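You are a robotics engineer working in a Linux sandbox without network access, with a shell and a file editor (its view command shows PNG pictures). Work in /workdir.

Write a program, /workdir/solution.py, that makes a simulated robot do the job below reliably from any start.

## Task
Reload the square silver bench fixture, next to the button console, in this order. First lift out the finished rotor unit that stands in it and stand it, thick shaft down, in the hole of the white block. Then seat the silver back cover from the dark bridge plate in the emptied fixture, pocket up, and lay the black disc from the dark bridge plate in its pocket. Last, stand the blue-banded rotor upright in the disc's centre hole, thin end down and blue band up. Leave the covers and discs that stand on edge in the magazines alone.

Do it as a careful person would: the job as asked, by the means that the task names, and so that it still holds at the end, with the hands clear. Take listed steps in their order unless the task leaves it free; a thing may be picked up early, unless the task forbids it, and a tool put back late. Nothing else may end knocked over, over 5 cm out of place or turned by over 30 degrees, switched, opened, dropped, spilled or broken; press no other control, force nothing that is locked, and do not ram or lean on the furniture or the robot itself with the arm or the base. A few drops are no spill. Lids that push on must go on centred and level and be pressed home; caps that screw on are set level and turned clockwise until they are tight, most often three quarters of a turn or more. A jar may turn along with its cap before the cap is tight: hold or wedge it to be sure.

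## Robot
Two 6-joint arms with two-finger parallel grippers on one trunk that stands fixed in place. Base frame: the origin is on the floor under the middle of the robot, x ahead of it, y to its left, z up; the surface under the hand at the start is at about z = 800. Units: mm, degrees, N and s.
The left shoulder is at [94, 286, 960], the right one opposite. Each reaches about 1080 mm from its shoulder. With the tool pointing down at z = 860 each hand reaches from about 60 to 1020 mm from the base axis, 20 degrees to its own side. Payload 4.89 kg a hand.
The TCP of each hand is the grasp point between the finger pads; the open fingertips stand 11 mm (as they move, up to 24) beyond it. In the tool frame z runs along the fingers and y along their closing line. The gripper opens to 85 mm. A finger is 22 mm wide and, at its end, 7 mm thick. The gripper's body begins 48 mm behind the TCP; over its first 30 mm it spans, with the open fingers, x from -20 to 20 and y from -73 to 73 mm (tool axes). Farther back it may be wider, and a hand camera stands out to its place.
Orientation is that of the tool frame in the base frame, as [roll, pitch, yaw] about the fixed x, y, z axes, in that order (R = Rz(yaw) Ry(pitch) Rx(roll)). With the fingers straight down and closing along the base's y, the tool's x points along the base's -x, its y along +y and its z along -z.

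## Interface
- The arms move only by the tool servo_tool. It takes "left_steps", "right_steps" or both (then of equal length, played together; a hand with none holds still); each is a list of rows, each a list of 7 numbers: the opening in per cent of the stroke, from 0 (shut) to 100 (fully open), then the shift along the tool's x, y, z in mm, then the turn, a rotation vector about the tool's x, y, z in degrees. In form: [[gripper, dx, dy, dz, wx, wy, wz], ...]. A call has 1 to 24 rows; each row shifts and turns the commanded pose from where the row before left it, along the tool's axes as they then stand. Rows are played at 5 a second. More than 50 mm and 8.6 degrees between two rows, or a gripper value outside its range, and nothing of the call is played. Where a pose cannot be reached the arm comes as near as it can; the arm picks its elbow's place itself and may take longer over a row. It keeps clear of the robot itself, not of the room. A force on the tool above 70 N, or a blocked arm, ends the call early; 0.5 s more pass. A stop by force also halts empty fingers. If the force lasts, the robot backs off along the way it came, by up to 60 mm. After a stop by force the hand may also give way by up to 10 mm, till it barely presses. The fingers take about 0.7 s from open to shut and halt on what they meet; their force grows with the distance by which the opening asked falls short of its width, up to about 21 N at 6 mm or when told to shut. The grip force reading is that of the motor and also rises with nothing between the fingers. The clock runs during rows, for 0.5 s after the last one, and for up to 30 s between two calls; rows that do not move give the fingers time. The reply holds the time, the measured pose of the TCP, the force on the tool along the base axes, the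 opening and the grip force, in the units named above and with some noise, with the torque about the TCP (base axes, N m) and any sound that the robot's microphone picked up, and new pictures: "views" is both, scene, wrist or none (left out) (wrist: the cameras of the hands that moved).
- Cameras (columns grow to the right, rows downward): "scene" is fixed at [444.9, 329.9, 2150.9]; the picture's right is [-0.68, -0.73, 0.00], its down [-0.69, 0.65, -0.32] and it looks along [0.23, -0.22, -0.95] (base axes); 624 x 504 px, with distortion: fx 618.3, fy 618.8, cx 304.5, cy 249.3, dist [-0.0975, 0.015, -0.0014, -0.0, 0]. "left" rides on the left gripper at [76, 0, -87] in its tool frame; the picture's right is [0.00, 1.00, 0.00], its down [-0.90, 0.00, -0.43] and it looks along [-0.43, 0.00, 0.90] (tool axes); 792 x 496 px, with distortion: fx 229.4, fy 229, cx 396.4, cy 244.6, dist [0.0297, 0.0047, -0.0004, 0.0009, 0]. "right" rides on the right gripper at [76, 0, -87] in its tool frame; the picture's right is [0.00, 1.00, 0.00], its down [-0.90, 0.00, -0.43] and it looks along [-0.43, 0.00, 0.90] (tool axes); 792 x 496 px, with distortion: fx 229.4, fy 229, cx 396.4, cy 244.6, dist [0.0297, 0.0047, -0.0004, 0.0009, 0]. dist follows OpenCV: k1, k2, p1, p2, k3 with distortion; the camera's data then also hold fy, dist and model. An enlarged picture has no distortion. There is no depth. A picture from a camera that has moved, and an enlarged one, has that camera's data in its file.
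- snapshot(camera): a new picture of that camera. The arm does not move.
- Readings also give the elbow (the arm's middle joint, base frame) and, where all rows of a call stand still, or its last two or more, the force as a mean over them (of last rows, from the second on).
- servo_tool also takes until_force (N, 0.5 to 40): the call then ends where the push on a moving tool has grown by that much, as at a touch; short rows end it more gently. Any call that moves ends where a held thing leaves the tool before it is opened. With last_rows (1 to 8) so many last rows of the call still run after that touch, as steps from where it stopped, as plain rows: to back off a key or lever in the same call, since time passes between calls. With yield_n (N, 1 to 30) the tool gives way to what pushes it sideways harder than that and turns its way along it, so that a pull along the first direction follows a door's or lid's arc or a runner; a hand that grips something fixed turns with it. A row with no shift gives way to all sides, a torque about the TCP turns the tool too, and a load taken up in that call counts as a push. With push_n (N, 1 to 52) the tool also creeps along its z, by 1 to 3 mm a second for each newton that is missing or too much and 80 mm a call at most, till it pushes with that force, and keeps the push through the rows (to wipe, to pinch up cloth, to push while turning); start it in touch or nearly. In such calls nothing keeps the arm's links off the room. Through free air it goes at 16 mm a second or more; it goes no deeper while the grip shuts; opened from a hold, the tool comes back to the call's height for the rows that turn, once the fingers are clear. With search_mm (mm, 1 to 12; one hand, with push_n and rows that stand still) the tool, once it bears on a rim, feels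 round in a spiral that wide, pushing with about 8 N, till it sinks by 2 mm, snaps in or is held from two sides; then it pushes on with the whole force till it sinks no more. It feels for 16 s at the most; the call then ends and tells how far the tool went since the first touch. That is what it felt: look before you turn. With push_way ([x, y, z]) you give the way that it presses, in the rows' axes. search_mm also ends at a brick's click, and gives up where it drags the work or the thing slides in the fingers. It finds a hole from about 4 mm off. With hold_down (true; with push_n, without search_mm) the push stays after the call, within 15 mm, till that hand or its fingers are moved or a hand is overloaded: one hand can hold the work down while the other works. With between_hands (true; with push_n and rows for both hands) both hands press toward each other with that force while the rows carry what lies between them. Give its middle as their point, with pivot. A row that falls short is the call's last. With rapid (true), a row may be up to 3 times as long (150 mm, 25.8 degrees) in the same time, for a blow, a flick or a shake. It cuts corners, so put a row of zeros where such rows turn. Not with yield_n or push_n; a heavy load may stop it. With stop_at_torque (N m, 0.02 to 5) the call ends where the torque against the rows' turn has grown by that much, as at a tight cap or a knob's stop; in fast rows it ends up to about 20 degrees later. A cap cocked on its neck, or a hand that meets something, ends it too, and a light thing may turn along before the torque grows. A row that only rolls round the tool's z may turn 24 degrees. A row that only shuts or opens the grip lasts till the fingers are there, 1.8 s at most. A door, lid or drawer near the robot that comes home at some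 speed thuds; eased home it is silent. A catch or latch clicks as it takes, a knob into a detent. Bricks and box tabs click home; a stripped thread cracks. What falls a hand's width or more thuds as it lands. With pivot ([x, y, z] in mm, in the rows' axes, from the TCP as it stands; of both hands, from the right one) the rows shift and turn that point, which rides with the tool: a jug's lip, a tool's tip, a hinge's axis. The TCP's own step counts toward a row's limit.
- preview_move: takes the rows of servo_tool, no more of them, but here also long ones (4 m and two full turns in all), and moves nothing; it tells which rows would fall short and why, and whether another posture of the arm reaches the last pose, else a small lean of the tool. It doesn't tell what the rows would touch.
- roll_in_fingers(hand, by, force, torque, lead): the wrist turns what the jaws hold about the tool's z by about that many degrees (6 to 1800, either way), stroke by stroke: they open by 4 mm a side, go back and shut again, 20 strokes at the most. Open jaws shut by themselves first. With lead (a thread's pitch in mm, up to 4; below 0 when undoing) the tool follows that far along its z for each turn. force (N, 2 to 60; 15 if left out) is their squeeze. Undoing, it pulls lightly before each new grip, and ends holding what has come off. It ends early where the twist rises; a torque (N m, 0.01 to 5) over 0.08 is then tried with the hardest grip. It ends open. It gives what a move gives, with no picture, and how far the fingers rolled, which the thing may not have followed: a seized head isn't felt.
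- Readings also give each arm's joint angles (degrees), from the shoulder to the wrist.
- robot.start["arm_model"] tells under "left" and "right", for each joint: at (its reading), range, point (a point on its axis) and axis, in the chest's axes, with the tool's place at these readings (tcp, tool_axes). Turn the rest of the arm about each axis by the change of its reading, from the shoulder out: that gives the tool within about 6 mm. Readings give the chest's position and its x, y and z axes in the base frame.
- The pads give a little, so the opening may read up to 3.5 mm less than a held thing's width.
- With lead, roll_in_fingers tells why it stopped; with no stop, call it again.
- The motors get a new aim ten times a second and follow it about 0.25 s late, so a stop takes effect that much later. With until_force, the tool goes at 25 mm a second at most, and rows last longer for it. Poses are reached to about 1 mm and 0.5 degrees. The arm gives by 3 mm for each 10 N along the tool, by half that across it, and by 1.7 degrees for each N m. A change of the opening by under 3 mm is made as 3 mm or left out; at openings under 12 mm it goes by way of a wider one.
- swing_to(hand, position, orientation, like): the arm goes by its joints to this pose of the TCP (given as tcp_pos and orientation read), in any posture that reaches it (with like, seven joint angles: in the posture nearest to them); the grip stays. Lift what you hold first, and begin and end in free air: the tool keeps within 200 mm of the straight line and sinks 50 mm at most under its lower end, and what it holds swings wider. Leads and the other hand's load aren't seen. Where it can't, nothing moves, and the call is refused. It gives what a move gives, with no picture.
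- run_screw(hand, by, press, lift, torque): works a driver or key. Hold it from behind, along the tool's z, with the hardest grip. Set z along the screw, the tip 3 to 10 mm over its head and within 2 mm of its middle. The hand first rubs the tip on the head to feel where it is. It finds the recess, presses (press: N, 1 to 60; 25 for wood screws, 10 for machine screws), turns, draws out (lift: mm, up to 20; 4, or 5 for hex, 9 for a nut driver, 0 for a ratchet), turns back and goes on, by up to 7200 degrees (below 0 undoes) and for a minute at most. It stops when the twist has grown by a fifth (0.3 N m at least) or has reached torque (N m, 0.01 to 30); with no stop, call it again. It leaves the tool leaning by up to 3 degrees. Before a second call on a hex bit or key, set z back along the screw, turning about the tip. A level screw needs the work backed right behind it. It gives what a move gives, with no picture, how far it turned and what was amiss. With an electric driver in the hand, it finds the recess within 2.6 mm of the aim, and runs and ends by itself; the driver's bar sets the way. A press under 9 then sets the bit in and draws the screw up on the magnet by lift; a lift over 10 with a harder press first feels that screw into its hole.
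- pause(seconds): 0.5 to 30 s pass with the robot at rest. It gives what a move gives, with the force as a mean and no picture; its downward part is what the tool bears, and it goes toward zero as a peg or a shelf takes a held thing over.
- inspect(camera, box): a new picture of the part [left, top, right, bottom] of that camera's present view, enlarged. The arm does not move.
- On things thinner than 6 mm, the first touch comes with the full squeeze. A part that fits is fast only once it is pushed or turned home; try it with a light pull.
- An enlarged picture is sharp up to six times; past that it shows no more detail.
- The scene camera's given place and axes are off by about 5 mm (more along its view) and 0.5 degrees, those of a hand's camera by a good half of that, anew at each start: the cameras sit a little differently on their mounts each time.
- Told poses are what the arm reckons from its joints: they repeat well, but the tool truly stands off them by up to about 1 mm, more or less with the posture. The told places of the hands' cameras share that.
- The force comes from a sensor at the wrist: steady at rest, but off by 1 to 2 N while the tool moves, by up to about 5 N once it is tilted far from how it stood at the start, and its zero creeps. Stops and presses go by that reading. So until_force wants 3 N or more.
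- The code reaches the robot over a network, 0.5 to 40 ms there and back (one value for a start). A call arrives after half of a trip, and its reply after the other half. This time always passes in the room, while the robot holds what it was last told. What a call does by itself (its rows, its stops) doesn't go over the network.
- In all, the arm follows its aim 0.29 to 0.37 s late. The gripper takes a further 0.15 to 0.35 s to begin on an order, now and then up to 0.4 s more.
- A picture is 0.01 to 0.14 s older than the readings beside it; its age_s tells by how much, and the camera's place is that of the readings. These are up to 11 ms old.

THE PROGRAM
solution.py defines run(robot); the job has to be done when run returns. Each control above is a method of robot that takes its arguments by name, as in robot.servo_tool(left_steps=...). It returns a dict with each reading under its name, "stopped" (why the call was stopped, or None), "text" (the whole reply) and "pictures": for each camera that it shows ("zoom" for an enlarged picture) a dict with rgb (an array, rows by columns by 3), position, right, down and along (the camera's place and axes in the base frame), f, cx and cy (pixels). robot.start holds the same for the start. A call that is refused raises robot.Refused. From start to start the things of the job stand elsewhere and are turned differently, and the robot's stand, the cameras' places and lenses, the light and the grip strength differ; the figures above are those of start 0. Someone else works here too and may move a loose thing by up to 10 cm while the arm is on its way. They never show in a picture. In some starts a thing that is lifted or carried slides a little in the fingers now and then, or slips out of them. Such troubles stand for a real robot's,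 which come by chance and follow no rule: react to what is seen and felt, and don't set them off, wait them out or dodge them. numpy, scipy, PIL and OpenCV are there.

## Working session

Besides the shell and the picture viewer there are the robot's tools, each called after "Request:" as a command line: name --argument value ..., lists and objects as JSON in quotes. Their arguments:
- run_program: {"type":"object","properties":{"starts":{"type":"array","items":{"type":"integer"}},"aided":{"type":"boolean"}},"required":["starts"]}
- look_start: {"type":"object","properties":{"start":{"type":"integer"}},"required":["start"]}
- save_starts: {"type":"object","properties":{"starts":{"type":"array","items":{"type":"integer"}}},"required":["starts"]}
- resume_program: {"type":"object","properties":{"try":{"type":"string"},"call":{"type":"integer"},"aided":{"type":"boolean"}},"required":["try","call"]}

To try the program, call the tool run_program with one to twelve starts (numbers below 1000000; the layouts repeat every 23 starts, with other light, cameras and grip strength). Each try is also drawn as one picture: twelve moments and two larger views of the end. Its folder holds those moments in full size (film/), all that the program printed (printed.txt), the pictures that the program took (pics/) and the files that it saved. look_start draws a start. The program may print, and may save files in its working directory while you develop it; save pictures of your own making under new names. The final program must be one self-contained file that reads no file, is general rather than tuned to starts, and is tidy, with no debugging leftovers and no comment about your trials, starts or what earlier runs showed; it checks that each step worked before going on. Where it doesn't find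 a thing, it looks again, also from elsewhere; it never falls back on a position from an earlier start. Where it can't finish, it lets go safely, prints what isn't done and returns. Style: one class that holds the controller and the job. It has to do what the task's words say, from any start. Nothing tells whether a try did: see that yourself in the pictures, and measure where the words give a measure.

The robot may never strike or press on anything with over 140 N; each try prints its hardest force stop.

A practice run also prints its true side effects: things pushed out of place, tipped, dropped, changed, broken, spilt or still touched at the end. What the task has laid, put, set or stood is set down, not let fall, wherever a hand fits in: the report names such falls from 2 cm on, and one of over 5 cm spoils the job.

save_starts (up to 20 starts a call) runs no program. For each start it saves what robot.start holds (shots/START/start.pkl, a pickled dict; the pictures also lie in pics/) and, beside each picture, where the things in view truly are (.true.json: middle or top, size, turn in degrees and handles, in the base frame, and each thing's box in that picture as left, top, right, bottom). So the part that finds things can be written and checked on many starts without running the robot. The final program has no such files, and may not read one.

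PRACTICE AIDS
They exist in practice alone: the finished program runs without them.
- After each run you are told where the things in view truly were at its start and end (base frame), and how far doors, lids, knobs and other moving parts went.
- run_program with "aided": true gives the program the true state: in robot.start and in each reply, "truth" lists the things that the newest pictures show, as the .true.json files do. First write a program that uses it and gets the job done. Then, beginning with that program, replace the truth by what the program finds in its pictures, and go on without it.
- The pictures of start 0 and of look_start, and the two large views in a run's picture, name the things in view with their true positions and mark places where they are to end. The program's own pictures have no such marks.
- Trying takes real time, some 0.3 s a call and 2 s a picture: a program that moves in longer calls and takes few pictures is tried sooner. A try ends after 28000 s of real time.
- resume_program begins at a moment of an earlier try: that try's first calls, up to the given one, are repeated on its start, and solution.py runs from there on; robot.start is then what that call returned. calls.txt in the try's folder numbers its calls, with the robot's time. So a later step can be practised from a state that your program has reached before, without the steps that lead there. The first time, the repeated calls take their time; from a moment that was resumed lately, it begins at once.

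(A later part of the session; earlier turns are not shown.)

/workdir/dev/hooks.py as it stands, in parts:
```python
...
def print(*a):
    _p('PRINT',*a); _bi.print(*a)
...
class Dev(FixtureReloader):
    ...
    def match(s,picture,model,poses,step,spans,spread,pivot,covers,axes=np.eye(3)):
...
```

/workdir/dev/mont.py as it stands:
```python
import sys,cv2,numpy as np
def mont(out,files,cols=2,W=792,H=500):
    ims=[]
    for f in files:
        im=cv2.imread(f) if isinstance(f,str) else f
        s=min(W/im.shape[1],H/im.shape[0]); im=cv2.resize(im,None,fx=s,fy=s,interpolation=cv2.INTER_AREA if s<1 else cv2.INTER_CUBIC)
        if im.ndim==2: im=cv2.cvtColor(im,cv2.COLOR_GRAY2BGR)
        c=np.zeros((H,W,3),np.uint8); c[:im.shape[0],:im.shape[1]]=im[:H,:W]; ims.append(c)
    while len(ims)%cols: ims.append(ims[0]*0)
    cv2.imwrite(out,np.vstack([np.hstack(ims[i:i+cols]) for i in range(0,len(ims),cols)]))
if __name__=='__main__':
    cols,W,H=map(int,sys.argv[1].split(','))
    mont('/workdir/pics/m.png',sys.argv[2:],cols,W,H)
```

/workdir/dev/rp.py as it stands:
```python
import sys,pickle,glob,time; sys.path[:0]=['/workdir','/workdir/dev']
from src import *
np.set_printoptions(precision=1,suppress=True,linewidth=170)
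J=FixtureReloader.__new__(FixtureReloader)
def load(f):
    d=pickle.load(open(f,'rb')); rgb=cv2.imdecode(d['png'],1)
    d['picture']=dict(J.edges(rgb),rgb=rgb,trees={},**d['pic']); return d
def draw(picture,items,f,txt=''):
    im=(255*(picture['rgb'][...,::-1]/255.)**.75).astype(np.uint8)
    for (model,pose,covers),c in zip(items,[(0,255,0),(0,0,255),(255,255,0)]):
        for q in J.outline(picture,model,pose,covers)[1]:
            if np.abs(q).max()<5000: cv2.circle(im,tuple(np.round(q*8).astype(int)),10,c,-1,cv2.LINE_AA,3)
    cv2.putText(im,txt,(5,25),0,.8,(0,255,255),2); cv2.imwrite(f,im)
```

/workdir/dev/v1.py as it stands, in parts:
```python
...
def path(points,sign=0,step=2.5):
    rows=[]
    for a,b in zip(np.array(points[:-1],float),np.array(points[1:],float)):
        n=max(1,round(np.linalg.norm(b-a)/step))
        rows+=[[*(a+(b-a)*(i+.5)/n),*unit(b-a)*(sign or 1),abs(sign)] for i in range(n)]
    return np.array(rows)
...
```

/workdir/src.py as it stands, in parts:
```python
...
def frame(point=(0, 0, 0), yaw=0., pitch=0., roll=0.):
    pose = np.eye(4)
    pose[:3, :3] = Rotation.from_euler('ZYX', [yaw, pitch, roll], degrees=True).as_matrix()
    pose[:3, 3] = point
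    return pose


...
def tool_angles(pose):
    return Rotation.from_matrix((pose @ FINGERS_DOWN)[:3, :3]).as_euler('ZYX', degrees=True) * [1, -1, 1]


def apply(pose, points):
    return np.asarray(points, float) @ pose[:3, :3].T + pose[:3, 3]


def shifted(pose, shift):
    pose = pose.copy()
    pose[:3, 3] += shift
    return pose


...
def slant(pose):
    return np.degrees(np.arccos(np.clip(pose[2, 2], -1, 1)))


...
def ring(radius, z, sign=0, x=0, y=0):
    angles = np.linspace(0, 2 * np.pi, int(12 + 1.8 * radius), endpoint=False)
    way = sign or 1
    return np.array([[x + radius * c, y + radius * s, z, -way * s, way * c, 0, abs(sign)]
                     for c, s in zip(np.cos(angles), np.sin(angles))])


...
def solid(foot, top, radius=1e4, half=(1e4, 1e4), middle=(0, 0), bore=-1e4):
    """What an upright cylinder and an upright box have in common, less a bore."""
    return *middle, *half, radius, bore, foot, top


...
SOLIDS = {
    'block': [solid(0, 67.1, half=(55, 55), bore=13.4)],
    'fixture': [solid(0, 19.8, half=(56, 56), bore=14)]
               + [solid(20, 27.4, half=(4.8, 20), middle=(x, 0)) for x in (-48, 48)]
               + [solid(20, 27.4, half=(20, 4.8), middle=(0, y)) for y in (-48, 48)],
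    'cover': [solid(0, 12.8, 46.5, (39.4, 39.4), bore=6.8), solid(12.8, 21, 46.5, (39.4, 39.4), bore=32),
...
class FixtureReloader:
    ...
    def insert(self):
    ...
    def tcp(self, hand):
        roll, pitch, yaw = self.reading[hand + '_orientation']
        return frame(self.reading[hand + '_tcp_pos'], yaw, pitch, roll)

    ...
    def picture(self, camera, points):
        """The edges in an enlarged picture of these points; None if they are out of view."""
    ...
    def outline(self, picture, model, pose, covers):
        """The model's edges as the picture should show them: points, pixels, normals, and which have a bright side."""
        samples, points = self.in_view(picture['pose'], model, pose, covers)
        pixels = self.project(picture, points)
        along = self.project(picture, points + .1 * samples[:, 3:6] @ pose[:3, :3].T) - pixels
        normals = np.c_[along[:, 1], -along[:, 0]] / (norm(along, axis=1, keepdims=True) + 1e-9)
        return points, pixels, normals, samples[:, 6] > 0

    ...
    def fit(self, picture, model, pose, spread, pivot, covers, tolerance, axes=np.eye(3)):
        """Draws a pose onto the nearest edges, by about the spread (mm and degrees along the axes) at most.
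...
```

View /workdir/pics/m.png

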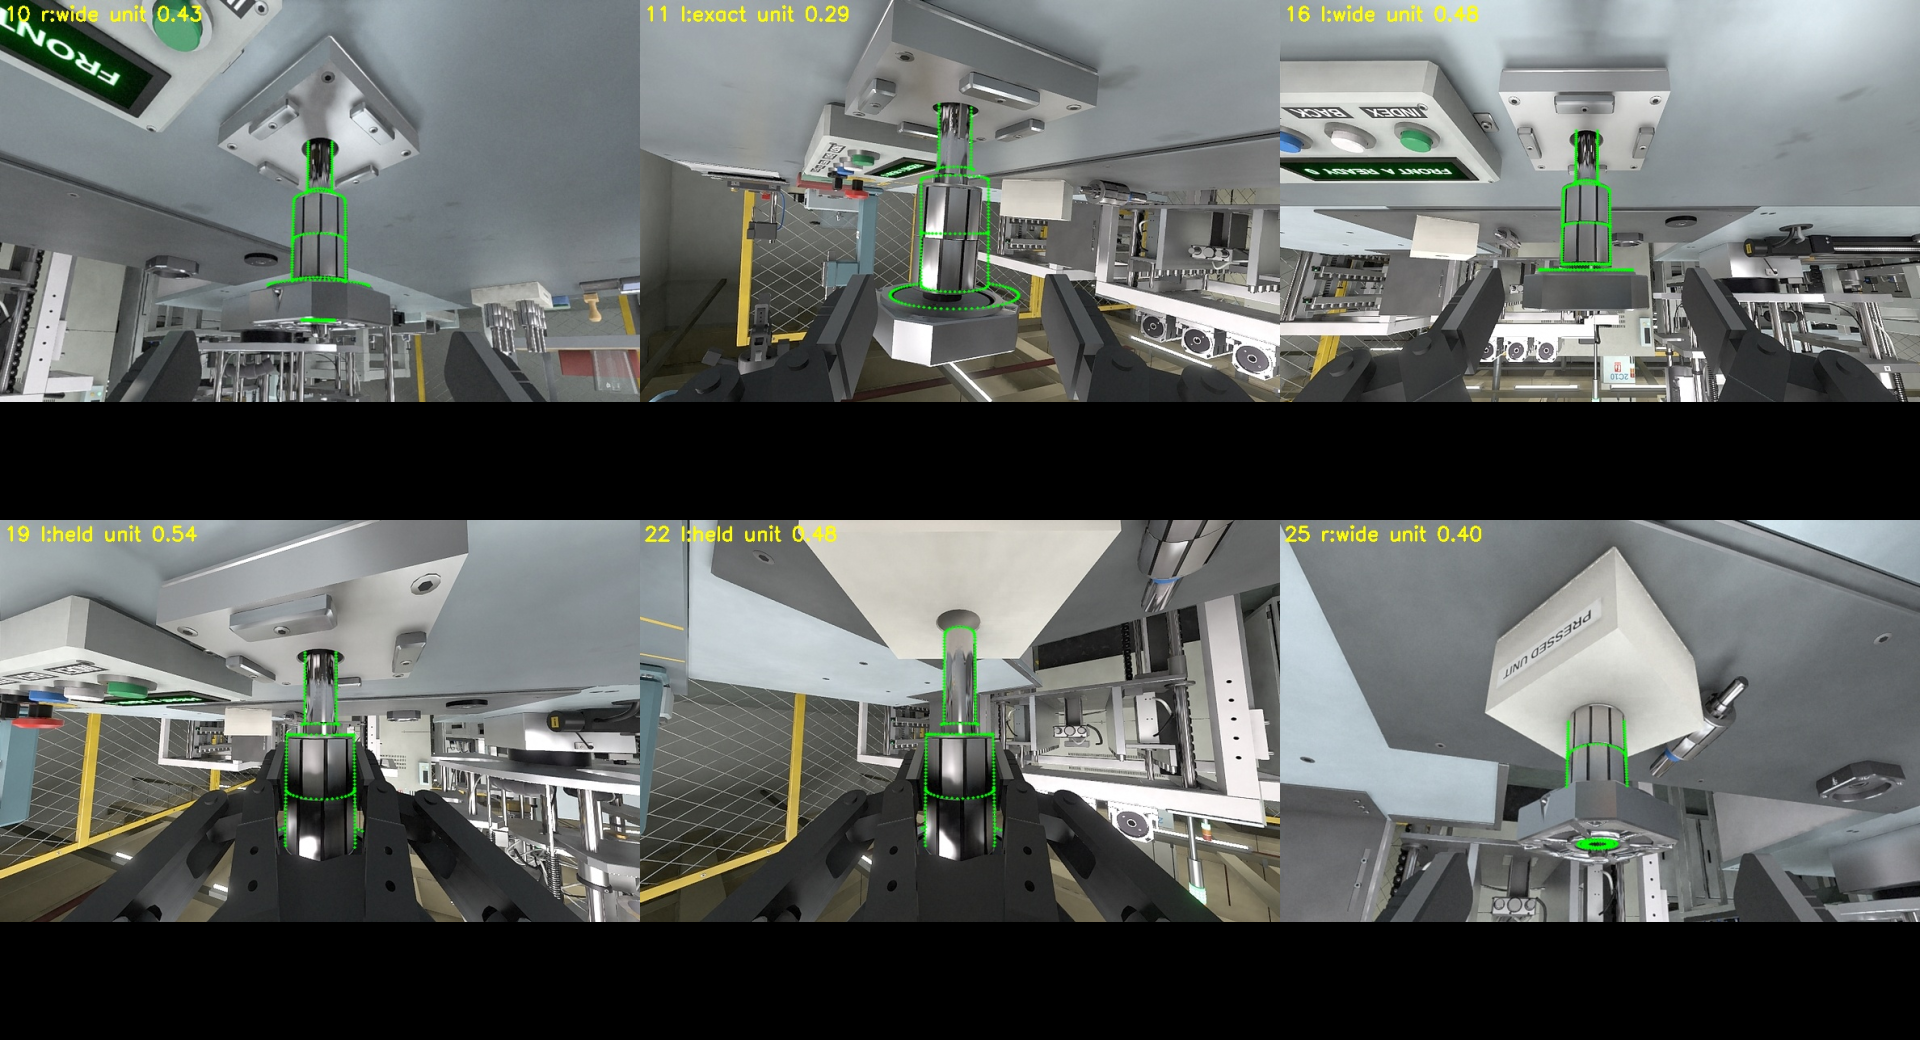

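```bash
cd /workdir/dev; cat > ev_unit.py <<'E'
from rp import *
import re
for f in sorted(glob.glob('../runs/01[0-2]_*/m*.pkl')):
    d=pickle.load(open(f,'rb'))
    if not(isinstance(d['args'][0],str) and d['args'][0]=='unit' and 'held' not in d['ctx']): continue
    model,poses,step,spans,spread,pivot,covers,axes=d['args']
    if step==4: continue
    d=load(f); t=d['truth'].get('pressed rotor unit')
    def err(p): return '%s tilt %.1f/%s'%(apply(p,(0,0,80))-t['centre'],slant(p),t.get('tilt'))
    t0=time.time()
    P=[p@frame(yaw=s) for p in poses for s in range(0,90,6)]
    sc,p=J.match(d['picture'],'capped',P,step,spans,spread,pivot,covers,axes)
    print(f[8:],d['ctx'],'old %.2f %s | new %.2f %s %.1fs'%(d['result'][0],err(d['result'][1]),sc,err(p),time.time()-t0))
    draw(d['picture'],[('capped',p,covers)],'/workdir/pics/u_%s_%s.jpg'%(f[8:18],f[-8:-4]),'%s %.2f'%(f[8:],sc))
E
OMP_NUM_THREADS=1 python3 ev_unit.py
```

```text
010_start5/m010.pkl l:wide old 0.54 [ 0.4 -0.1 -0.6] tilt 0.7/0 | new 0.59 [ 0.5 -0.4 -0.6] tilt 0.1/0 0.8s
010_start5/m011.pkl r:exact old 0.41 [ 0.7  0.8 -0.6] tilt 0.1/0 | new 0.43 [ 0.2  0.4 -0.6] tilt 0.1/0 0.7s
010_start5/m018.pkl r:wide old 0.51 [-3.8 -0.5  1.3] tilt 3.1/0 | new 0.49 [2.1 0.4 1. ] tilt 3.2/0 0.7s
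011_start0/m024.pkl r:wide old 0.48 [ 2.3  2.8 -1. ] tilt 0.4/0 | new 0.47 [ 0.2 -0.4 -0.8] tilt 0.3/0 0.8s
011_start0/m027.pkl l:exact old 0.55 [1.1 0.1 0.1] tilt 0.0/0 | new 0.55 [0.7 0.1 0.1] tilt 0.1/0 0.7s
011_start0/m034.pkl r:wide old 0.60 [ 0.  -1.  -0.3] tilt 0.2/0 | new 0.54 [-0.4 -1.2 -0. ] tilt 0.3/0 0.7s
011_start5/m010.pkl l:wide old 0.55 [-0.4 -0.  -0.8] tilt 0.5/0 | new 0.58 [-0.3 -0.1 -0.5] tilt 0.4/0 0.9s
011_start5/m011.pkl r:exact old 0.42 [ 0.   0.  -0.4] tilt 0.0/0 | new 0.44 [ 0.2  0.1 -0.4] tilt 0.0/0 1.0s
011_start5/m018.pkl r:wide old 0.60 [ 0.5  0.9 -0.9] tilt 1.0/0 | new 0.53 [-0.5  0.7 -0.4] tilt 0.3/0 0.8s
011_start5/m057.pkl r:wide old 0.59 [ 0.7  0.7 -1.2] tilt 0.9/0 | new 0.53 [-0.1  0.6 -1. ] tilt 0.6/0 0.8s
011_start7/m012.pkl r:wide old 0.49 [-0.5 -1.  -0.3] tilt 0.1/0 | new 0.53 [ 0.9  0.5 -0.8] tilt 0.4/0 0.9s
011_start7/m013.pkl r:exact old 0.45 [2. 1. 0.] tilt 0.2/0 | new 0.47 [-0.  -0.2 -0.2] tilt 0.1/0 0.7s
011_start7/m020.pkl r:wide old 0.56 [ 7.9 -0.2 -0.8] tilt 0.6/0 | new 0.52 [ 0.4 -0.4 -0.3] tilt 0.4/0 0.7s
011_start7/m072.pkl r:wide old 0.58 [ 0.8 -0.5 -0.8] tilt 0.9/0 | new 0.55 [-0.5 -0.8 -0.3] tilt 0.4/0 0.7s
012_start0/m010.pkl r:wide old 0.43 [ 5.3  4.8 -5.2] tilt 4.2/0 | new 0.50 [-0.3 -0.7 -0.2] tilt 0.2/0 0.9s
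012_start0/m011.pkl l:exact old 0.29 [ 0.3  8.5 -3.7] tilt 4.1/0 | new 0.27 [ 0.1  8.9 -3.8] tilt 4.1/0 0.8s
012_start0/m016.pkl l:wide old 0.48 [12.3  0.1 -3.7] tilt 4.8/0 | new 0.57 [ 2.1 -0.5 -0.3] tilt 0.4/0 0.7s
012_start0/m018.pkl l:exact old 0.44 [ 6.4 -1.1 -1.9] tilt 4.8/0 | new 0.35 [ 6.2 -1.  -1.7] tilt 4.8/0 0.7s
012_start0/m025.pkl r:wide old 0.40 [ 3.2 -0.1 -2.5] tilt 1.3/0 | new 0.49 [ 0.4 -0.6 -1.1] tilt 0.7/0 0.7s
012_start0/m118.pkl r:wide old 0.40 [ 3.   0.1 -1.9] tilt 0.4/0 | new 0.49 [ 1.2 -0.3 -1.3] tilt 0.6/0 0.8s
012_start1/m014.pkl r:wide old 0.40 [ 0.5 -0.9  0.5] tilt 0.9/0 | new 0.50 [ 0.6 -0.8 -0. ] tilt 0.1/0 0.7s
012_start1/m016.pkl r:exact old 0.40 [ 1.5 -0.5 -0.6] tilt 0.0/0 | new 0.42 [ 0.9 -0.8 -0.5] tilt 0.1/0 0.7s
012_start1/m023.pkl l:wide old 0.16 [-13.1  18.5  36.9] tilt 78.4/77 | new 0.11 [35.8 25.3 53.2] tilt 75.8/77 1.5s
012_start1/m027.pkl l:wide old 0.50 [-0.6  0.7 -0.9] tilt 77.0/77 | new 0.57 [-0.5  0.6 -0.8] tilt 76.6/77 1.6s
012_start1/m029.pkl r:exact old 0.51 [ 0.4 -0.4 -0.7] tilt 77.0/77 | new 0.56 [ 0.4 -0.4 -0.9] tilt 76.9/77 0.6s
012_start1/m038.pkl l:wide old 0.56 [ 0.1  0.6 -0.9] tilt 76.6/77 | new 0.62 [ 0.1  0.6 -0.9] tilt 76.6/77 1.5s
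012_start1/m040.pkl r:exact old 0.48 [ 0.1 -0.4 -1.1] tilt 76.6/77 | new 0.52 [ 0.4 -0.6 -1.3] tilt 76.6/77 0.6s
012_start1/m049.pkl l:wide old 0.57 [ 0.7  0.5 -1.1] tilt 76.5/77 | new 0.61 [ 0.7  0.5 -1. ] tilt 76.6/77 1.5s
012_start1/m051.pkl r:exact old 0.47 [ 0.9 -0.3 -0.9] tilt 76.5/77 | new 0.51 [ 1.1 -0.5 -1.1] tilt 76.5/77 0.7s
012_start1/m057.pkl r:wide old 0.11 [47.1 22.2 60. ] tilt 41.8/74 | new 0.14 [ 72.1  15.1 176.2] tilt 51.6/74 3.7s
012_start1/m064.pkl r:wide old 0.47 [ 0.1 -0.3 -1.9] tilt 73.4/74 | new 0.53 [ 0.2 -0.4 -1.9] tilt 73.3/74 1.4s
012_start1/m066.pkl r:exact old 0.52 [ 0.3 -0.9 -1.4] tilt 73.4/74 | new 0.53 [ 0.5 -0.7 -1.9] tilt 73.4/74 0.6s
012_start2/m010.pkl l:wide old 0.39 [-2.5  0.4 -0. ] tilt 2.1/0 | new 0.56 [-1.4 -0.1 -1.7] tilt 0.4/0 0.7s
012_start2/m012.pkl r:exact old 0.42 [ 0.   0.3 -0.3] tilt 2.0/0 | new 0.40 [-0.4  0.2 -0.3] tilt 2.0/0 0.6s
012_start2/m019.pkl r:wide old 0.41 [-0.6 -0.8 -0. ] tilt 0.5/0 | new 0.55 [-0.5 -0.8 -0.3] tilt 0.5/0 0.8s
012_start2/m078.pkl r:wide old 0.45 [-0.4 -0.5 -0.5] tilt 0.2/0 | new 0.57 [-0.6 -0.6 -0.5] tilt 0.5/0 0.8s
012_start4/m014.pkl l:wide old 0.35 [-0.7 -0.4  0.2] tilt 1.0/0 | new 0.47 [-0.9 -0.3 -0. ] tilt 0.2/0 0.7s
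012_start4/m016.pkl r:exact old 0.46 [0.8 0.1 0. ] tilt 0.2/0 | new 0.46 [-0.2 -0.2  0. ] tilt 0.2/0 0.6s
012_start4/m023.pkl r:wide old 0.44 [ 0.3  0.4 -1.1] tilt 0.7/0 | new 0.57 [-0.8  0.2 -0.3] tilt 0.4/0 0.7s
012_start4/m063.pkl l:wide old 0.44 [-2.7  0.3  0.7] tilt 0.2/0 | new 0.45 [-2.2  0.1  0.2] tilt 0.4/0 0.7s
```

```bash
cd /workdir/dev; cat > hit.py <<'E'
from rp import *
import mont
def hits(picture,model,pose,covers):
    points,pixels,normals,signed=J.outline(picture,model,pose,covers)
    lim=np.array(picture['rgb'].shape[1::-1])-3; ok=((pixels>2)&(pixels<lim)).all(1)
    points,pixels,normals,signed=points[ok],pixels[ok],normals[ok],signed[ok]
    scale=((points-picture['pose'][:3,3])@picture['pose'][:3,2]).mean()/picture['f']; width=max(.5/scale,1.2); w=3*width
    tr=cKDTree(np.c_[picture['spots'],w*picture['ways']])
    ap,_=tr.query([np.c_[pixels,w*normals],np.c_[pixels,w*np.where(signed[:,None],normals,-normals)]])
    return points,pixels,np.exp(-.5*(ap.min(0)/width)**2)
def show(picture,model,pose,covers,k=3,edges=True):
    pts,px,h=hits(picture,model,pose,covers)
    im=(255*(picture['rgb'][...,::-1]/255.)**.75).astype(np.uint8)
    a=np.maximum(px.min(0)-25,0).astype(int); b=(px.max(0)+25).astype(int)
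    im=cv2.resize(im[a[1]:b[1],a[0]:b[0]],None,fx=k,fy=k,interpolation=cv2.INTER_CUBIC)
    for q,v in zip(px,h): cv2.circle(im,tuple(np.round(((q-a+.5)*k-.5)*8).astype(int)),14,(0,int(255*v),int(255*(1-v))),-1,cv2.LINE_AA,3)
    return im
if __name__=='__main__':
    ims=[]
    for f in sys.argv[1:]:
        d=load('../runs/'+f+'.pkl'); model,poses,step,spans,spread,pivot,covers,axes=d['args']
        if 'held' in d['ctx']: sc,p=J.match(d['picture'],*d['args'])
        else:
            model='capped'; sc,p=J.match(d['picture'],model,[p@frame(yaw=s) for p in poses for s in range(0,90,6)],step,spans,spread,pivot,covers,axes)
        ims.append(show(d['picture'],model,p,covers,4)); print(f,sc)
    mont.mont('../pics/m.png',ims,len(ims),1900//len(ims),1000)
E
python3 hit.py 012_start4/m016 012_start0/m010 012_start0/m022
```

```text
012_start4/m016 0.46218272159760826
012_start0/m010 0.5025513542015296
012_start0/m022 0.48087130200390854
```

View /workdir/pics/m.png

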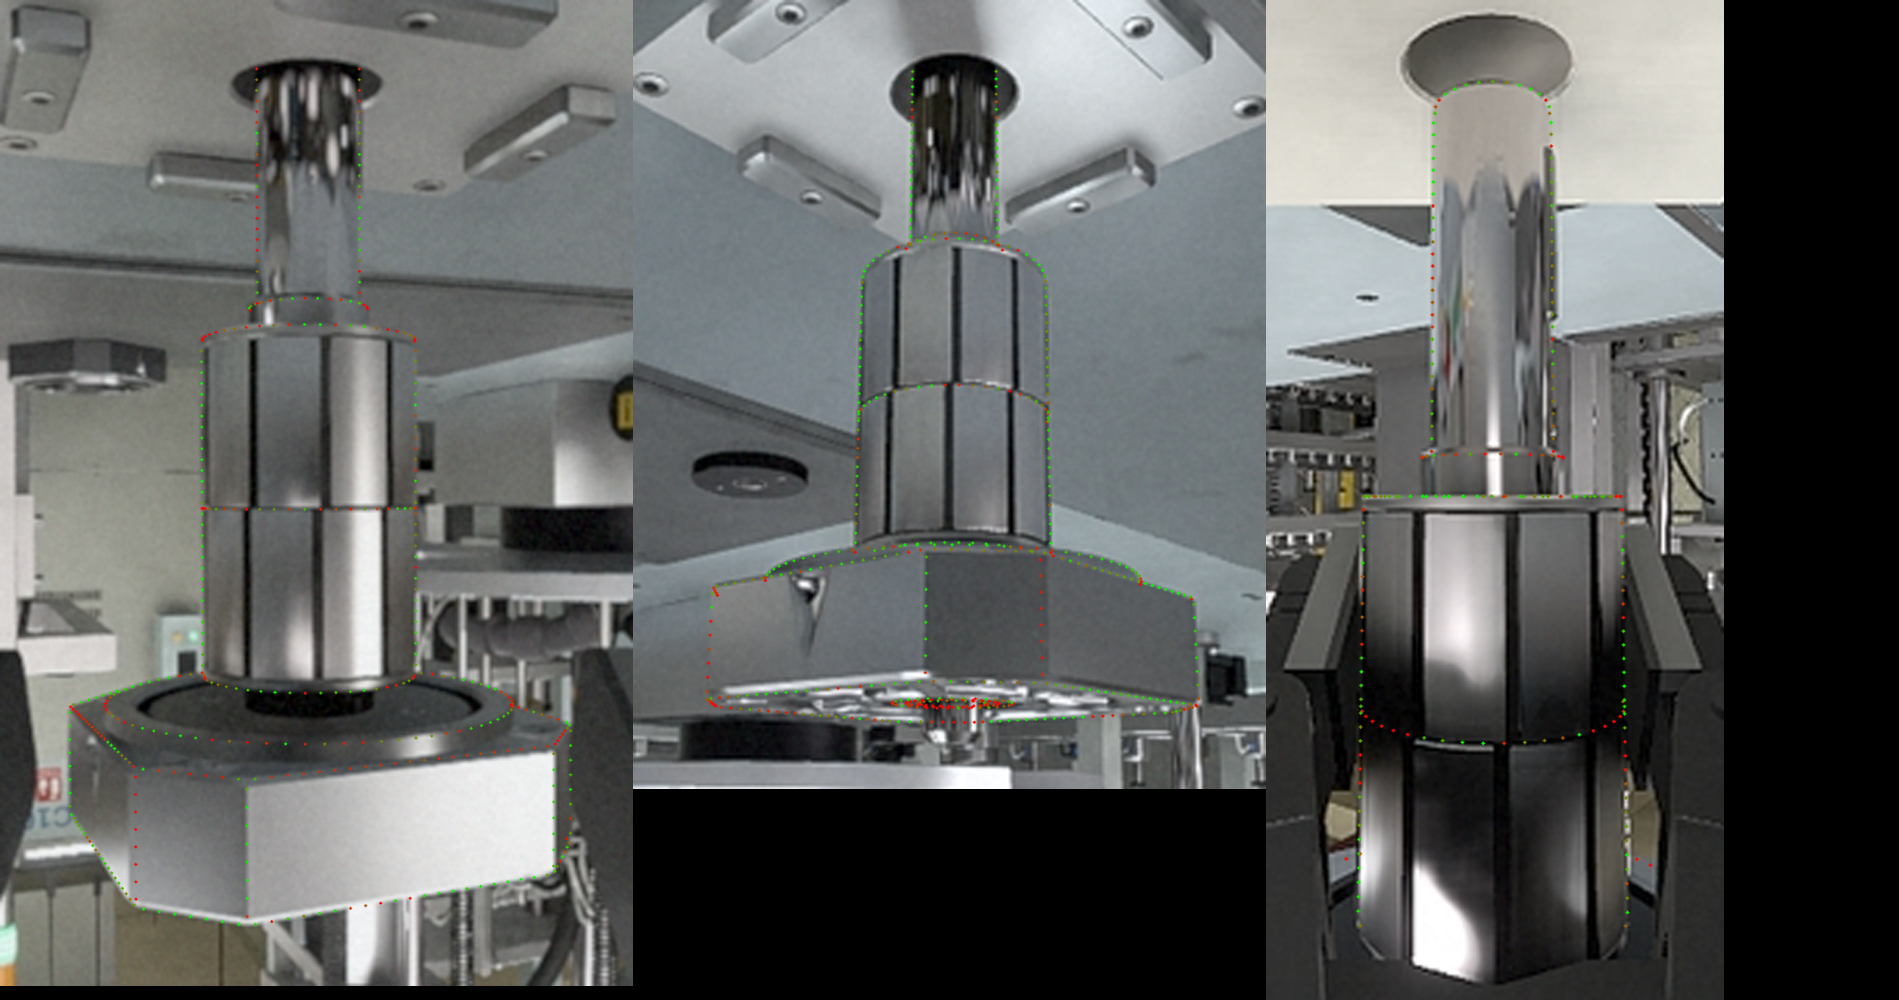

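```bash
cd /workdir; python3 dev/sm.py -a 012_start1 | grep -vE "search|scene| s:wide|pads" | cut -c1-170 | head -90
```

```text
== 012_start1
  [004] t18 l:wide fixture 0.49 at [551.1 24.8 799. ] err [1.1 -0.2 -1. ] tilt 0.2/None
  [013] t40 r:wide block 0.89 at [1037.5 -330.1 805.6] err [0.5 -1.1 -0.4] tilt 0.2/None
  [014] t46 r:wide unit 0.40 at [551.3 25.1 804.5] err [0.5 -0.9 0.5] tilt 0.9/0
  [015] t46 r:wide unit 0.37 at [543.8 18.5 798.2] err [7.9 4.7 -7.9] tilt 13.0/0
  MOVE unit t46
  PICK unit right [31.6 65. 0.1]
  [016] t50 r:exact unit 0.40 at [551.5 24.5 803.4] err [1.5 -0.5 -0.6] tilt 0.0/0
  [017] t62 r:held unit 0.39 at [553.1 25.1 803.1] err [-1.8 -2.5 -1. ] tilt 3.9/0
  slid [2. -0. -3.3] 3.9 deg
  [018] t77 r:held unit 0.25 at [1071. -312.4 921.9] err [13.9 5.1 9.2] tilt 14.9/4
  PRINT unit: it cannot be made out in the hand; trying again
  RELEASE unit off seat [-404.8 375.8 40.8] slant 76.8 tool [-0.6 -15.7 -0.1] F [-0.1, 0.3, 0.8]
  PRINT unit: it slipped out of the fingers; trying again
  [023] t104 l:wide unit 0.16 at [616.1 37.5 847.8] err [-13.1 18.5 36.9] tilt 78.4/77
  [024] t104 l:wide unit 0.18 at [612.6 30.4 866. ] err [-16.9 21.1 39.3] tilt 89.8/77
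  [027] t120 l:wide unit 0.50 at [636.9 -5.6 808.2] err [-0.6 0.7 -0.9] tilt 77.0/77
  [028] t131 r:wide block 0.87 at [1037.1 -329.9 805.9] err [0.1 -1. -0.1] tilt 0.3/None
  MOVE unit t131
  PICK unit right [27. -12. -0.]
  [029] t138 r:exact unit 0.51 at [637.7 -6.5 808.3] err [0.4 -0.4 -0.7] tilt 77.0/77
  [030] t148 r:held unit 0.38 at [637.8 -6.1 807. ] err [-0.3 -0.5 1.3] tilt 74.5/77
  slid [1.1 0.2 -1.8] 2.5 deg
  [031] t161 r:held unit 0.46 at [1004.7 -348. 921.4] err [0.6 -1.3 0.1] tilt 30.8/33
  slid [-2.5 0. 3.5] 30.9 deg
  [032] t161 r:wide block 0.76 at [1037.5 -330.3 805.2] err [0.5 -1.3 -0.8] tilt 0.3/None
  PRINT unit: the arm cannot set it down as it is held; trying again
  [033] t170 r:held unit 0.46 at [654.3 -11.1 850.7] err [0.2 -1.1 -0.4] tilt 78.6/79
  slid [1.3 0.2 -0.8] 1.7 deg
  stop t178 touch [710.5, 43.8, 838.7] [1.4, 0.8, -8.9] 39.2
  RELEASE unit off seat [-381.3 319.7 -2.8] slant 76.3 tool [45.1 18.5 -0.4] F [1.4, 0.8, -8.9]
  [038] t194 l:wide unit 0.56 at [657.6 -9. 807.5] err [0.1 0.6 -0.9] tilt 76.6/77
  [039] t205 r:wide block 0.89 at [1037.1 -330. 805.9] err [0.1 -1.1 -0.1] tilt 0.4/None
  MOVE unit t205
  PICK unit right [45.6 -11.6 -0. ]
  [040] t210 r:exact unit 0.48 at [657.6 -9.9 807.3] err [0.1 -0.4 -1.1] tilt 76.6/77
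  [041] t219 r:held unit 0.35 at [657.4 -9.8 808. ] err [-0. -1.3 -0.5] tilt 76.6/77
  [042] t230 r:held unit 0.47 at [1013.8 -351.6 916.1] err [-0.6 -1.8 -0.9] tilt 25.9/26
  slid [-0.4 -0.3 3.1] 26.0 deg
  [043] t230 r:wide block 0.85 at [1037.3 -330.2 805. ] err [0.2 -1.3 -1. ] tilt 0.3/None
  PRINT unit: the arm cannot set it down as it is held; trying again
  [044] t239 r:held unit 0.46 at [654.3 -11.6 848.4] err [0. -1.4 -1.1] tilt 78.8/80
  slid [2.4 0.1 2.1] 1.8 deg
  stop t247 touch [710.9, 45.0, 843.5] [0.0, 0.0, -9.9] 39.6
  RELEASE unit off seat [-381.7 319.5 -1.5] slant 76.8 tool [45.1 16.1 -0.3] F [0.0, 0.0, -9.9]
  [049] t261 l:wide unit 0.57 at [657.5 -9.2 807.3] err [0.7 0.5 -1.1] tilt 76.5/77
  [050] t272 r:wide block 0.89 at [1037.2 -329.9 805.7] err [0.2 -0.9 -0.3] tilt 0.3/None
  MOVE unit t272
  PICK unit right [45.8 -11.5 0. ]
  [051] t278 r:exact unit 0.47 at [657.5 -9.9 807.5] err [0.9 -0.3 -0.9] tilt 76.5/77
  [052] t289 r:held unit 0.44 at [657.7 -10. 807.8] err [0.9 -0.2 -0.5] tilt 76.5/77
  RELEASE unit off seat [-253.7 200.9 121.6] slant 49.2 tool [44.4 15.6 0.2] F [0.3, 0.2, -0.7]
  PRINT unit: it slipped out of the fingers; trying again
  [057] t314 r:wide unit 0.11 at [776.1 -92.7 831.4] err [47.1 22.2 60. ] tilt 41.8/74
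  [058] t314 r:wide unit 0.17 at [777.9 -79.1 866.9] err [43.4 12.3 108.7] tilt 24.4/74
  [064] t334 r:wide unit 0.47 at [708.7 -128.2 806.2] err [0.1 -0.3 -1.9] tilt 73.4/74
  [065] t339 r:wide block 0.91 at [1037.2 -330. 805.5] err [0.2 -1. -0.5] tilt 0.3/None
  MOVE unit t339
  PICK unit right [45.8 -8.4 -0. ]
  [066] t345 r:exact unit 0.52 at [708.8 -128.9 806.8] err [0.3 -0.9 -1.4] tilt 73.4/74
  [067] t354 r:held unit 0.44 at [708.2 -129. 808. ] err [0.9 -1. -0.7] tilt 73.9/74
  [068] t366 r:held unit 0.32 at [1039.2 -327.8 906.2] err [-1.4 -3.2 -13.4] tilt 6.6/88
  slid [4.9 0.1 -4. ] 6.4 deg
  [069] t366 r:wide block 0.88 at [1037.6 -330.4 804.9] err [0.6 -1.4 -1.1] tilt 0.3/None
  [070] t372 r:held unit 0.33 at [1064.8 -306.1 887.3] err [8.1 6. -7.9] tilt 16.3/94
  slid [-12. -0.3 10. ] 16.2 deg
  [071] t372 r:exact block 0.92 at [1037.2 -330.1 805. ] err [0.2 -1.2 -1. ] tilt 0.2/None
  [072] t378 r:held unit 0.37 at [1049.3 -319.7 911.5] err [6.2 2.9 -8.3] tilt 12.0/110
  slid [-0.5 -0.3 -1.4] 11.8 deg
  [073] t378 r:wide block 0.91 at [1037.4 -330.3 805. ] err [0.3 -1.3 -1. ] tilt 0.2/None
  [074] t384 r:held unit 0.33 at [1047.4 -322. 894.7] err [-14.2 -9.8 -3.5] tilt 26.3/123
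  slid [16.1 0.2 -17.4] 26.5 deg
  [075] t384 r:exact block 0.92 at [1037.6 -330. 805.1] err [0.6 -1. -0.9] tilt 0.3/None
  PRINT unit: the arm cannot set it down as it is held; trying again
  PRINT unit: the arm cannot set it down as it is held; trying again
  PRINT unit: the arm cannot set it down as it is held; trying again
  PRINT unit: the arm cannot set it down as it is held; trying again
  PRINT unit: the arm cannot set it down as it is held; trying again
  PRINT unit: the arm cannot set it down as it is held; trying again
  PRINT unit: the arm cannot set it down as it is held; trying again
  PRINT Not done (the unit would not go in): unit into block, cover into fixture, disc into cover, rotor into disc
  PRINT While clearing the hands: the arm cannot set it down as it is held
  stop t393 touch [1027.5, -334.6, 945.9] [0.7, 1.0, -9.1] 39.6
  RELEASE unit off seat [11.1 7.7 60. ] slant 27.0 tool [27.7 31.5 -0.6] F [0.7, 1.0, -9.1]
  REAL 1192 s
```

```bash
cd /workdir/runs/012_start1; python3 ../../dev/mont.py 3,640,420 m017.jpg m018.jpg m030.jpg m031.jpg m068.jpg m070.jpg; python3 - <<'E'
import sys; sys.path.insert(0,'/workdir/dev')
from rp import *
for n in (17,18,30,31):
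    d=pickle.load(open('m%03d.pkl'%n,'rb')); tcp=d['args'][6][-1][1]; t=d['truth']['pressed rotor unit']
    print(n,t,'\n  in tool',apply(inv(tcp),t['centre']),'tcp',tcp[:3,3],tool_angles(tcp))
E
```

```text
17 {'name': 'pressed rotor unit', 'centre': [550.0, 25.0, 884.0], 'size': [59.0, 59.0, 160.0], 'yaw': -90.0, 'tilt': 0, 'foot_top_z': [804.0, 964.0]} 
  in tool [2.8 1.1 9.4] tcp [544.4  20.2 890.5] [31.3 65.   0.5]
18 {'name': 'pressed rotor unit', 'centre': [1039.0, -327.0, 990.0], 'size': [59.0, 59.0, 160.0], 'yaw': -94.0, 'tilt': 4, 'foot_top_z': [907.0, 1072.0]} 
  in tool [2.3 1.6 9.6] tcp [1033.3 -331.8  996.6] [27.2 61.3  0.4]
30 {'name': 'pressed rotor unit', 'centre': [707.0, 29.0, 827.0], 'size': [59.0, 59.0, 160.0], 'yaw': 118.0, 'tilt': 77, 'foot_top_z': [778.0, 877.0]} 
  in tool [3.2 0.3 9.6] tcp [711.7  31.1 835.7] [ 26.8 -12.3  -0.3]
31 {'name': 'pressed rotor unit', 'centre': [1040.0, -327.0, 990.0], 'size': [59.0, 59.0, 160.0], 'yaw': 127.0, 'tilt': 33, 'foot_top_z': [904.0, 1076.0]} 
  in tool [ 1.5  1.3 12. ] tcp [1031.8 -332.7  996.9] [27.9 62.4 -0.7]
```

View /workdir/pics/m.png

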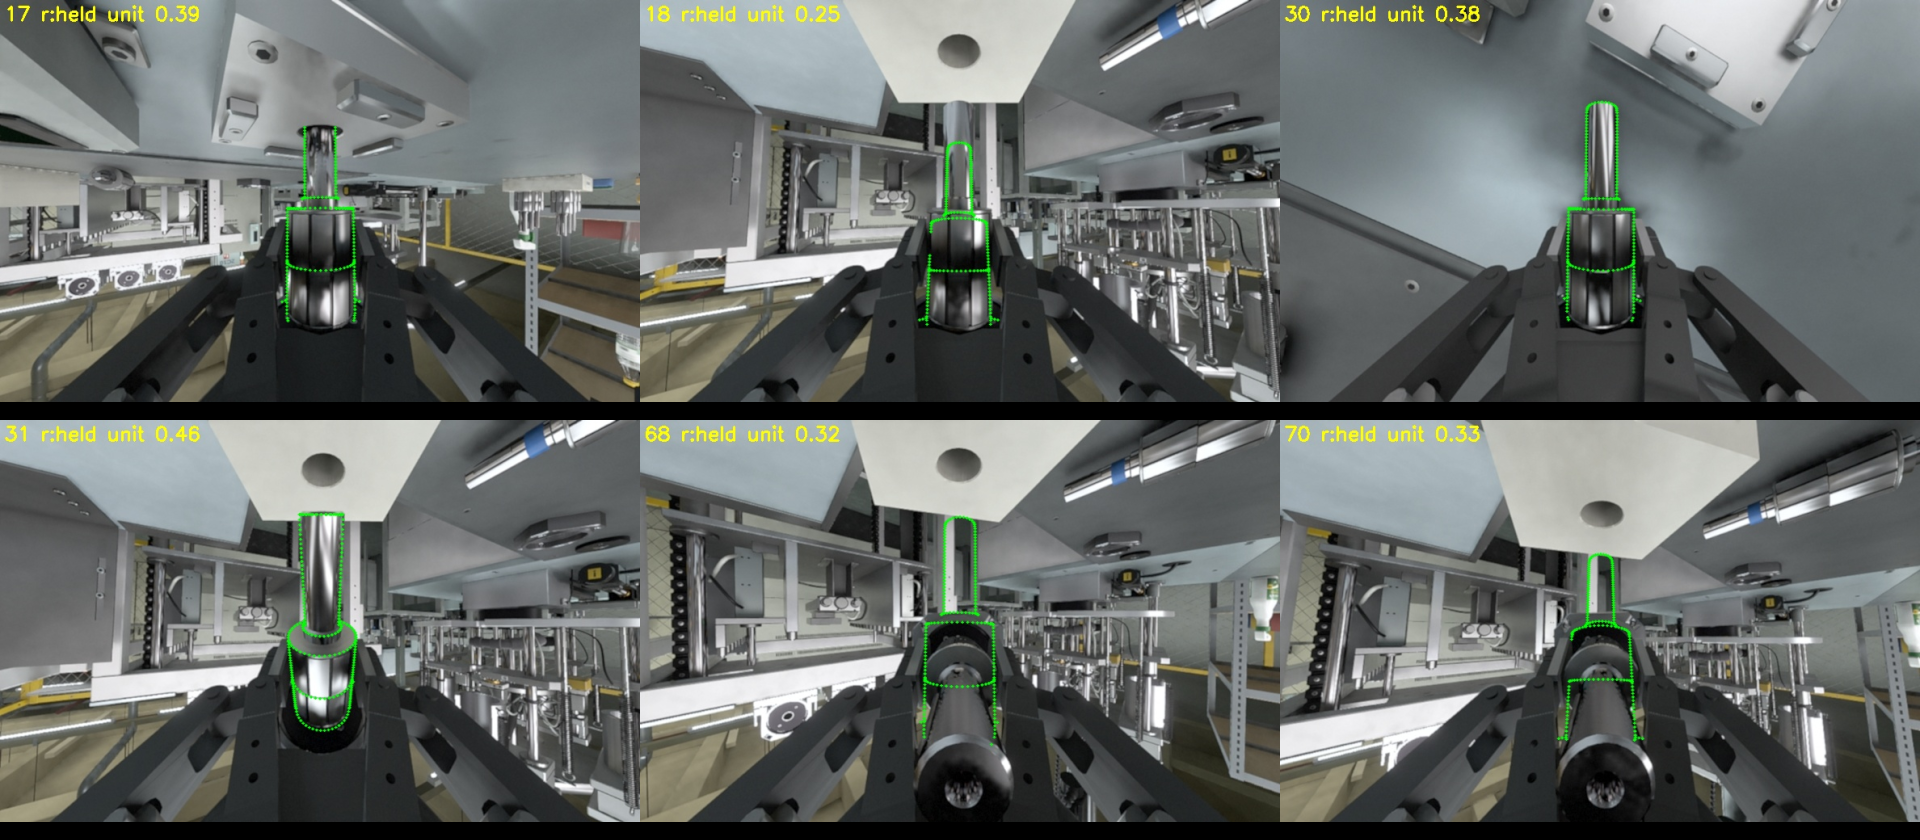

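```bash
cd /workdir/dev; cat > zoomv.py <<'E'
from hit import *
ims=[]
for f in sys.argv[1:]:
    d=load('../runs/'+f+'.pkl'); model,poses,step,spans,spread,pivot,covers,axes=d['args']
    tcp=covers[-1][1]; t=d['truth']['pressed rotor unit']
    g=poses[len(poses)//2]; g=shifted(g,np.array(t['centre'])-apply(g,(0,0,80)))
    sc,p=J.fit(d['picture'],model,g,spread,pivot,covers,1.5,axes); print(f,sc,slant(p),t['tilt'],apply(p,(0,0,80))-t['centre'])
    ims.append(show(d['picture'],model,p,covers,4))
mont.mont('../pics/m.png',ims,len(ims),1900//len(ims),1100)
E
python3 zoomv.py 012_start1/m017 012_start1/m018 012_start1/m030 012_start4/m017 
```

```text
012_start1/m017 0.3320990732866502 0.5924083594340303 0 [ 0.4 -1.  -0.7]
012_start1/m018 0.33089256469227046 0.7534625990046151 4 [1.5 1.4 0.2]
012_start1/m030 0.370892733606692 74.89374296685263 77 [-0.3 -0.5  0.9]
012_start4/m017 0.3962802719044326 0.29083740086322696 0 [ 0.1  0.3 -0.1]
```

View /workdir/pics/m.png

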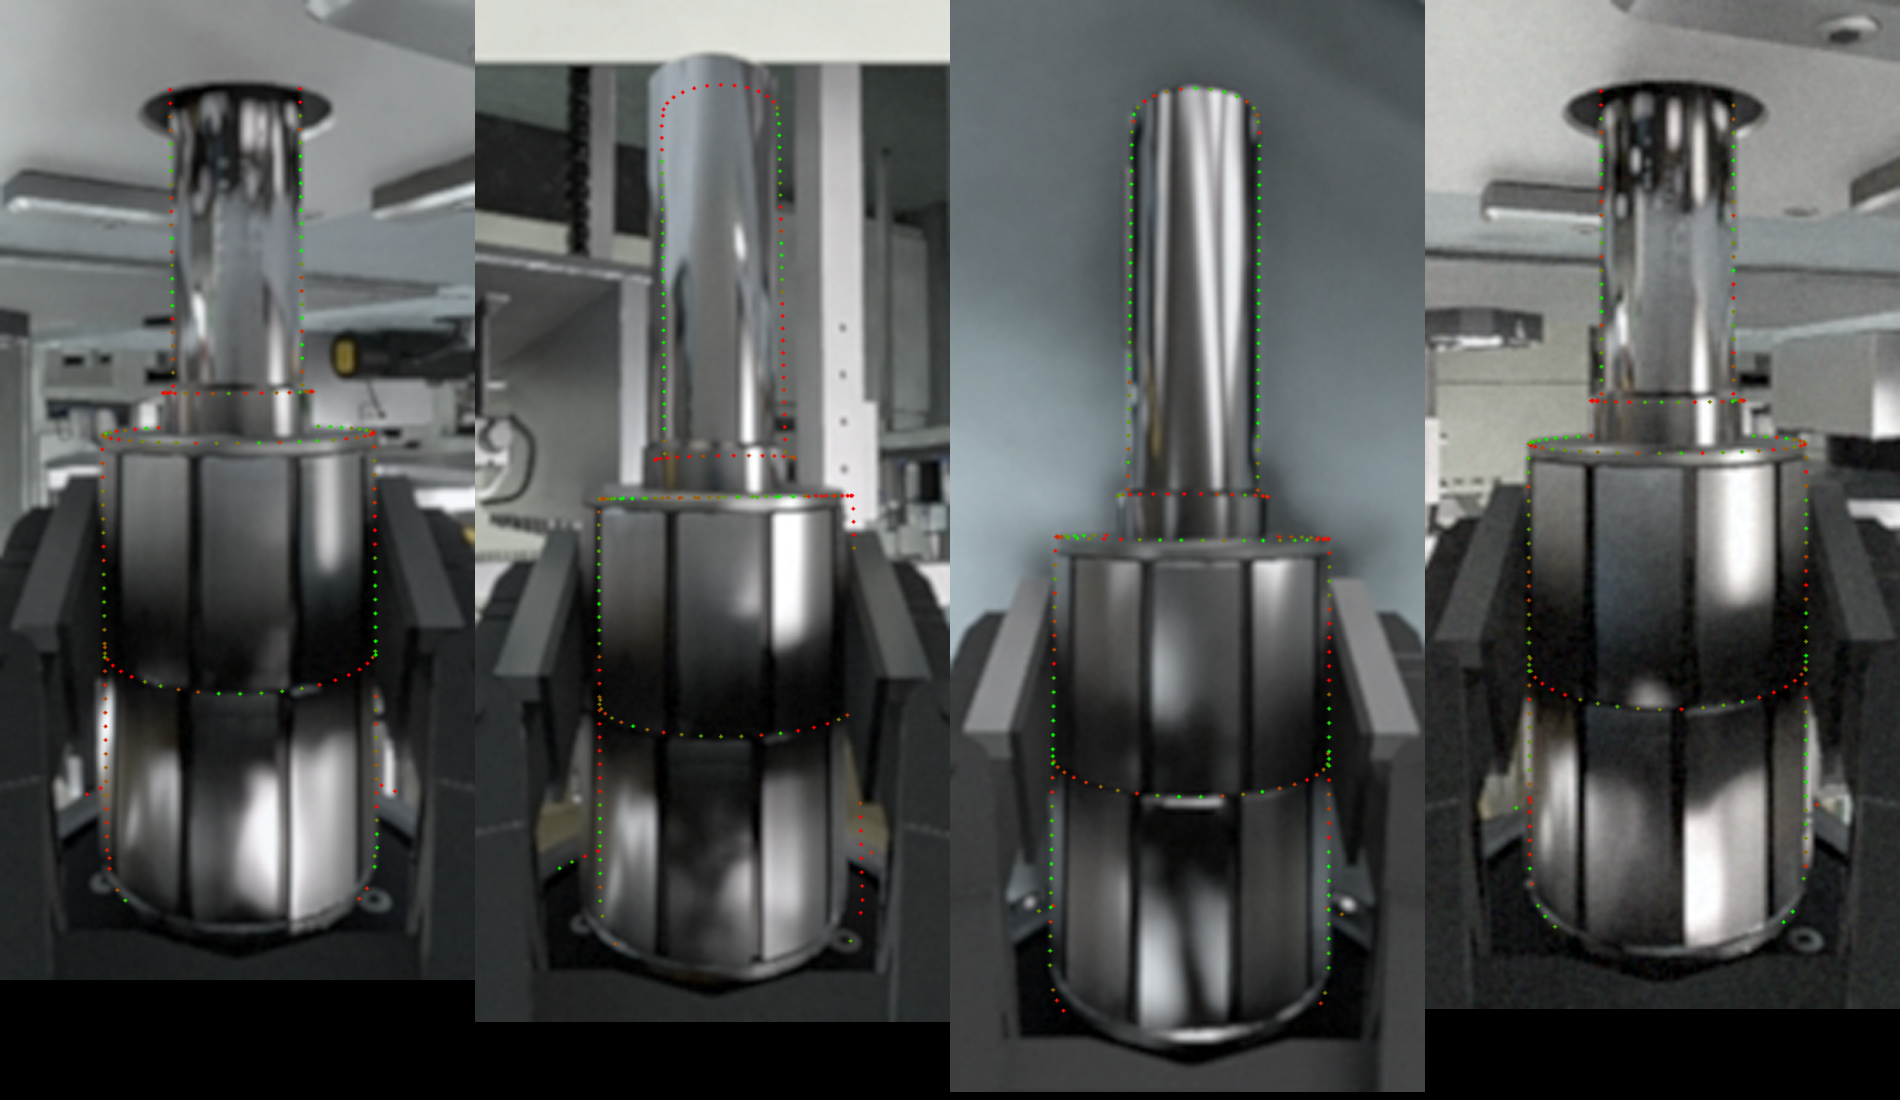

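```bash
cd /workdir/dev; cat > prof.py <<'E'
from hit import *
import src
name=sys.argv[1]; T={'unit':'pressed rotor unit','rotor':'blue banded rotor'}[name]
data=[]
for f in sorted(glob.glob('../runs/01[0-5]_*/m*.pkl')):
    d=pickle.load(open(f,'rb')); model,poses,step,spans,spread,pivot,covers,axes=d['args']
    if not(isinstance(model,str) and model==name) or d['ctx'][0]=='s': continue
    t=d['truth'].get(T); sc,p=d['result']
    if not t or norm(apply(p,(0,0,80))-t['centre'])>2.2 or abs(slant(p)-t['tilt'])>1.5 or sc<.38: continue
    d=load(f)
    if 'held' in d['ctx']: covers=covers[:-1]+[(covers[-1][0][:4]+[solid(-200,-57,half=(20,45))],covers[-1][1])]
    data.append((d['picture'],p,covers+[(SOLIDS[name if name=='rotor' else 'capped'][:5 if name=='unit' else 9],p)]))
data=data[::max(1,len(data)//30)]
print(len(data))
def sc(r,z):
    out=[]
    for pic,p,cov in data:
        e=ring(r,z); pts,px,n,s=J.outline(pic,e,p,cov)
        if len(pts)<6: continue
        lim=np.array(pic['rgb'].shape[1::-1])-3; ok=((px>2)&(px<lim)).all(1)
        if ok.sum()<6: continue
        scale=((pts-pic['pose'][:3,3])@pic['pose'][:3,2]).mean()/pic['f']; width=max(.5/scale,1.2); w=3*2**(round(2*np.log2(width))/2)
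        if w not in pic['trees']: pic['trees'][w]=cKDTree(np.c_[pic['spots'],w*pic['ways']])
        ap,_=pic['trees'][w].query([np.c_[px,w*n][ok],np.c_[px,-w*n][ok]])
        out.append(np.exp(-.5*(ap/width)**2).mean(1).tolist()+[np.exp(-.5*(ap.min(0)/width)**2).mean()])
    return np.mean(out,0) if out else np.zeros(3)
for r,zs in eval(sys.argv[2]):
    print('r',r,' '.join('%.1f:%d/%d/%d'%(z,*(100*sc(r,z))) for z in zs))
E
OMP_NUM_THREADS=1 python3 prof.py unit "[(9.4,np.arange(-1,2.1,.5)),(8.6,np.arange(-1,1.1,.5)),(9.5,np.arange(52,56.1,.5)),(11,np.arange(54.5,58,.5)),(19.7,np.arange(61,66,.5)),(19.8,np.arange(91.5,95,.5)),(19.7,np.arange(120,125.5,.5))]"
```

```text
46
r 9.4 -1.0:7/16/22 -0.5:16/25/40 0.0:25/33/57 0.5:25/28/52 1.0:17/20/36 1.5:9/13/22 2.0:6/10/15
r 8.6 -1.0:17/21/38 -0.5:32/27/58 0.0:15/46/58 0.5:27/22/42 1.0:34/11/43
r 9.5 52.0:2/4/7 52.5:2/5/7 53.0:3/6/9 53.5:5/10/14 54.0:10/15/25 54.5:16/20/34 55.0:18/18/32 55.5:19/18/32 56.0:20/18/36
r 11 54.5:10/15/25 55.0:12/19/27 55.5:14/21/31 56.0:16/21/36 56.5:10/18/28 57.0:6/10/16 57.5:5/6/11
r 19.7 61.0:15/15/29 61.5:24/24/47 62.0:26/30/55 62.5:17/33/47 63.0:11/34/41 63.5:13/29/38 64.0:23/20/38 64.5:27/12/37 65.0:20/8/28 65.5:11/6/18
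r 19.8 91.5:8/10/18 92.0:11/15/24 92.5:17/16/31 93.0:25/13/35 93.5:28/9/35 94.0:24/7/30 94.5:17/6/22
r 19.7 120.0:5/18/22 120.5:7/19/26 121.0:11/23/34 121.5:15/27/41 122.0:14/27/38 122.5:10/28/35 123.0:5/35/39 123.5:5/44/47 124.0:6/45/50 124.5:8/32/39 125.0:8/19/26
```

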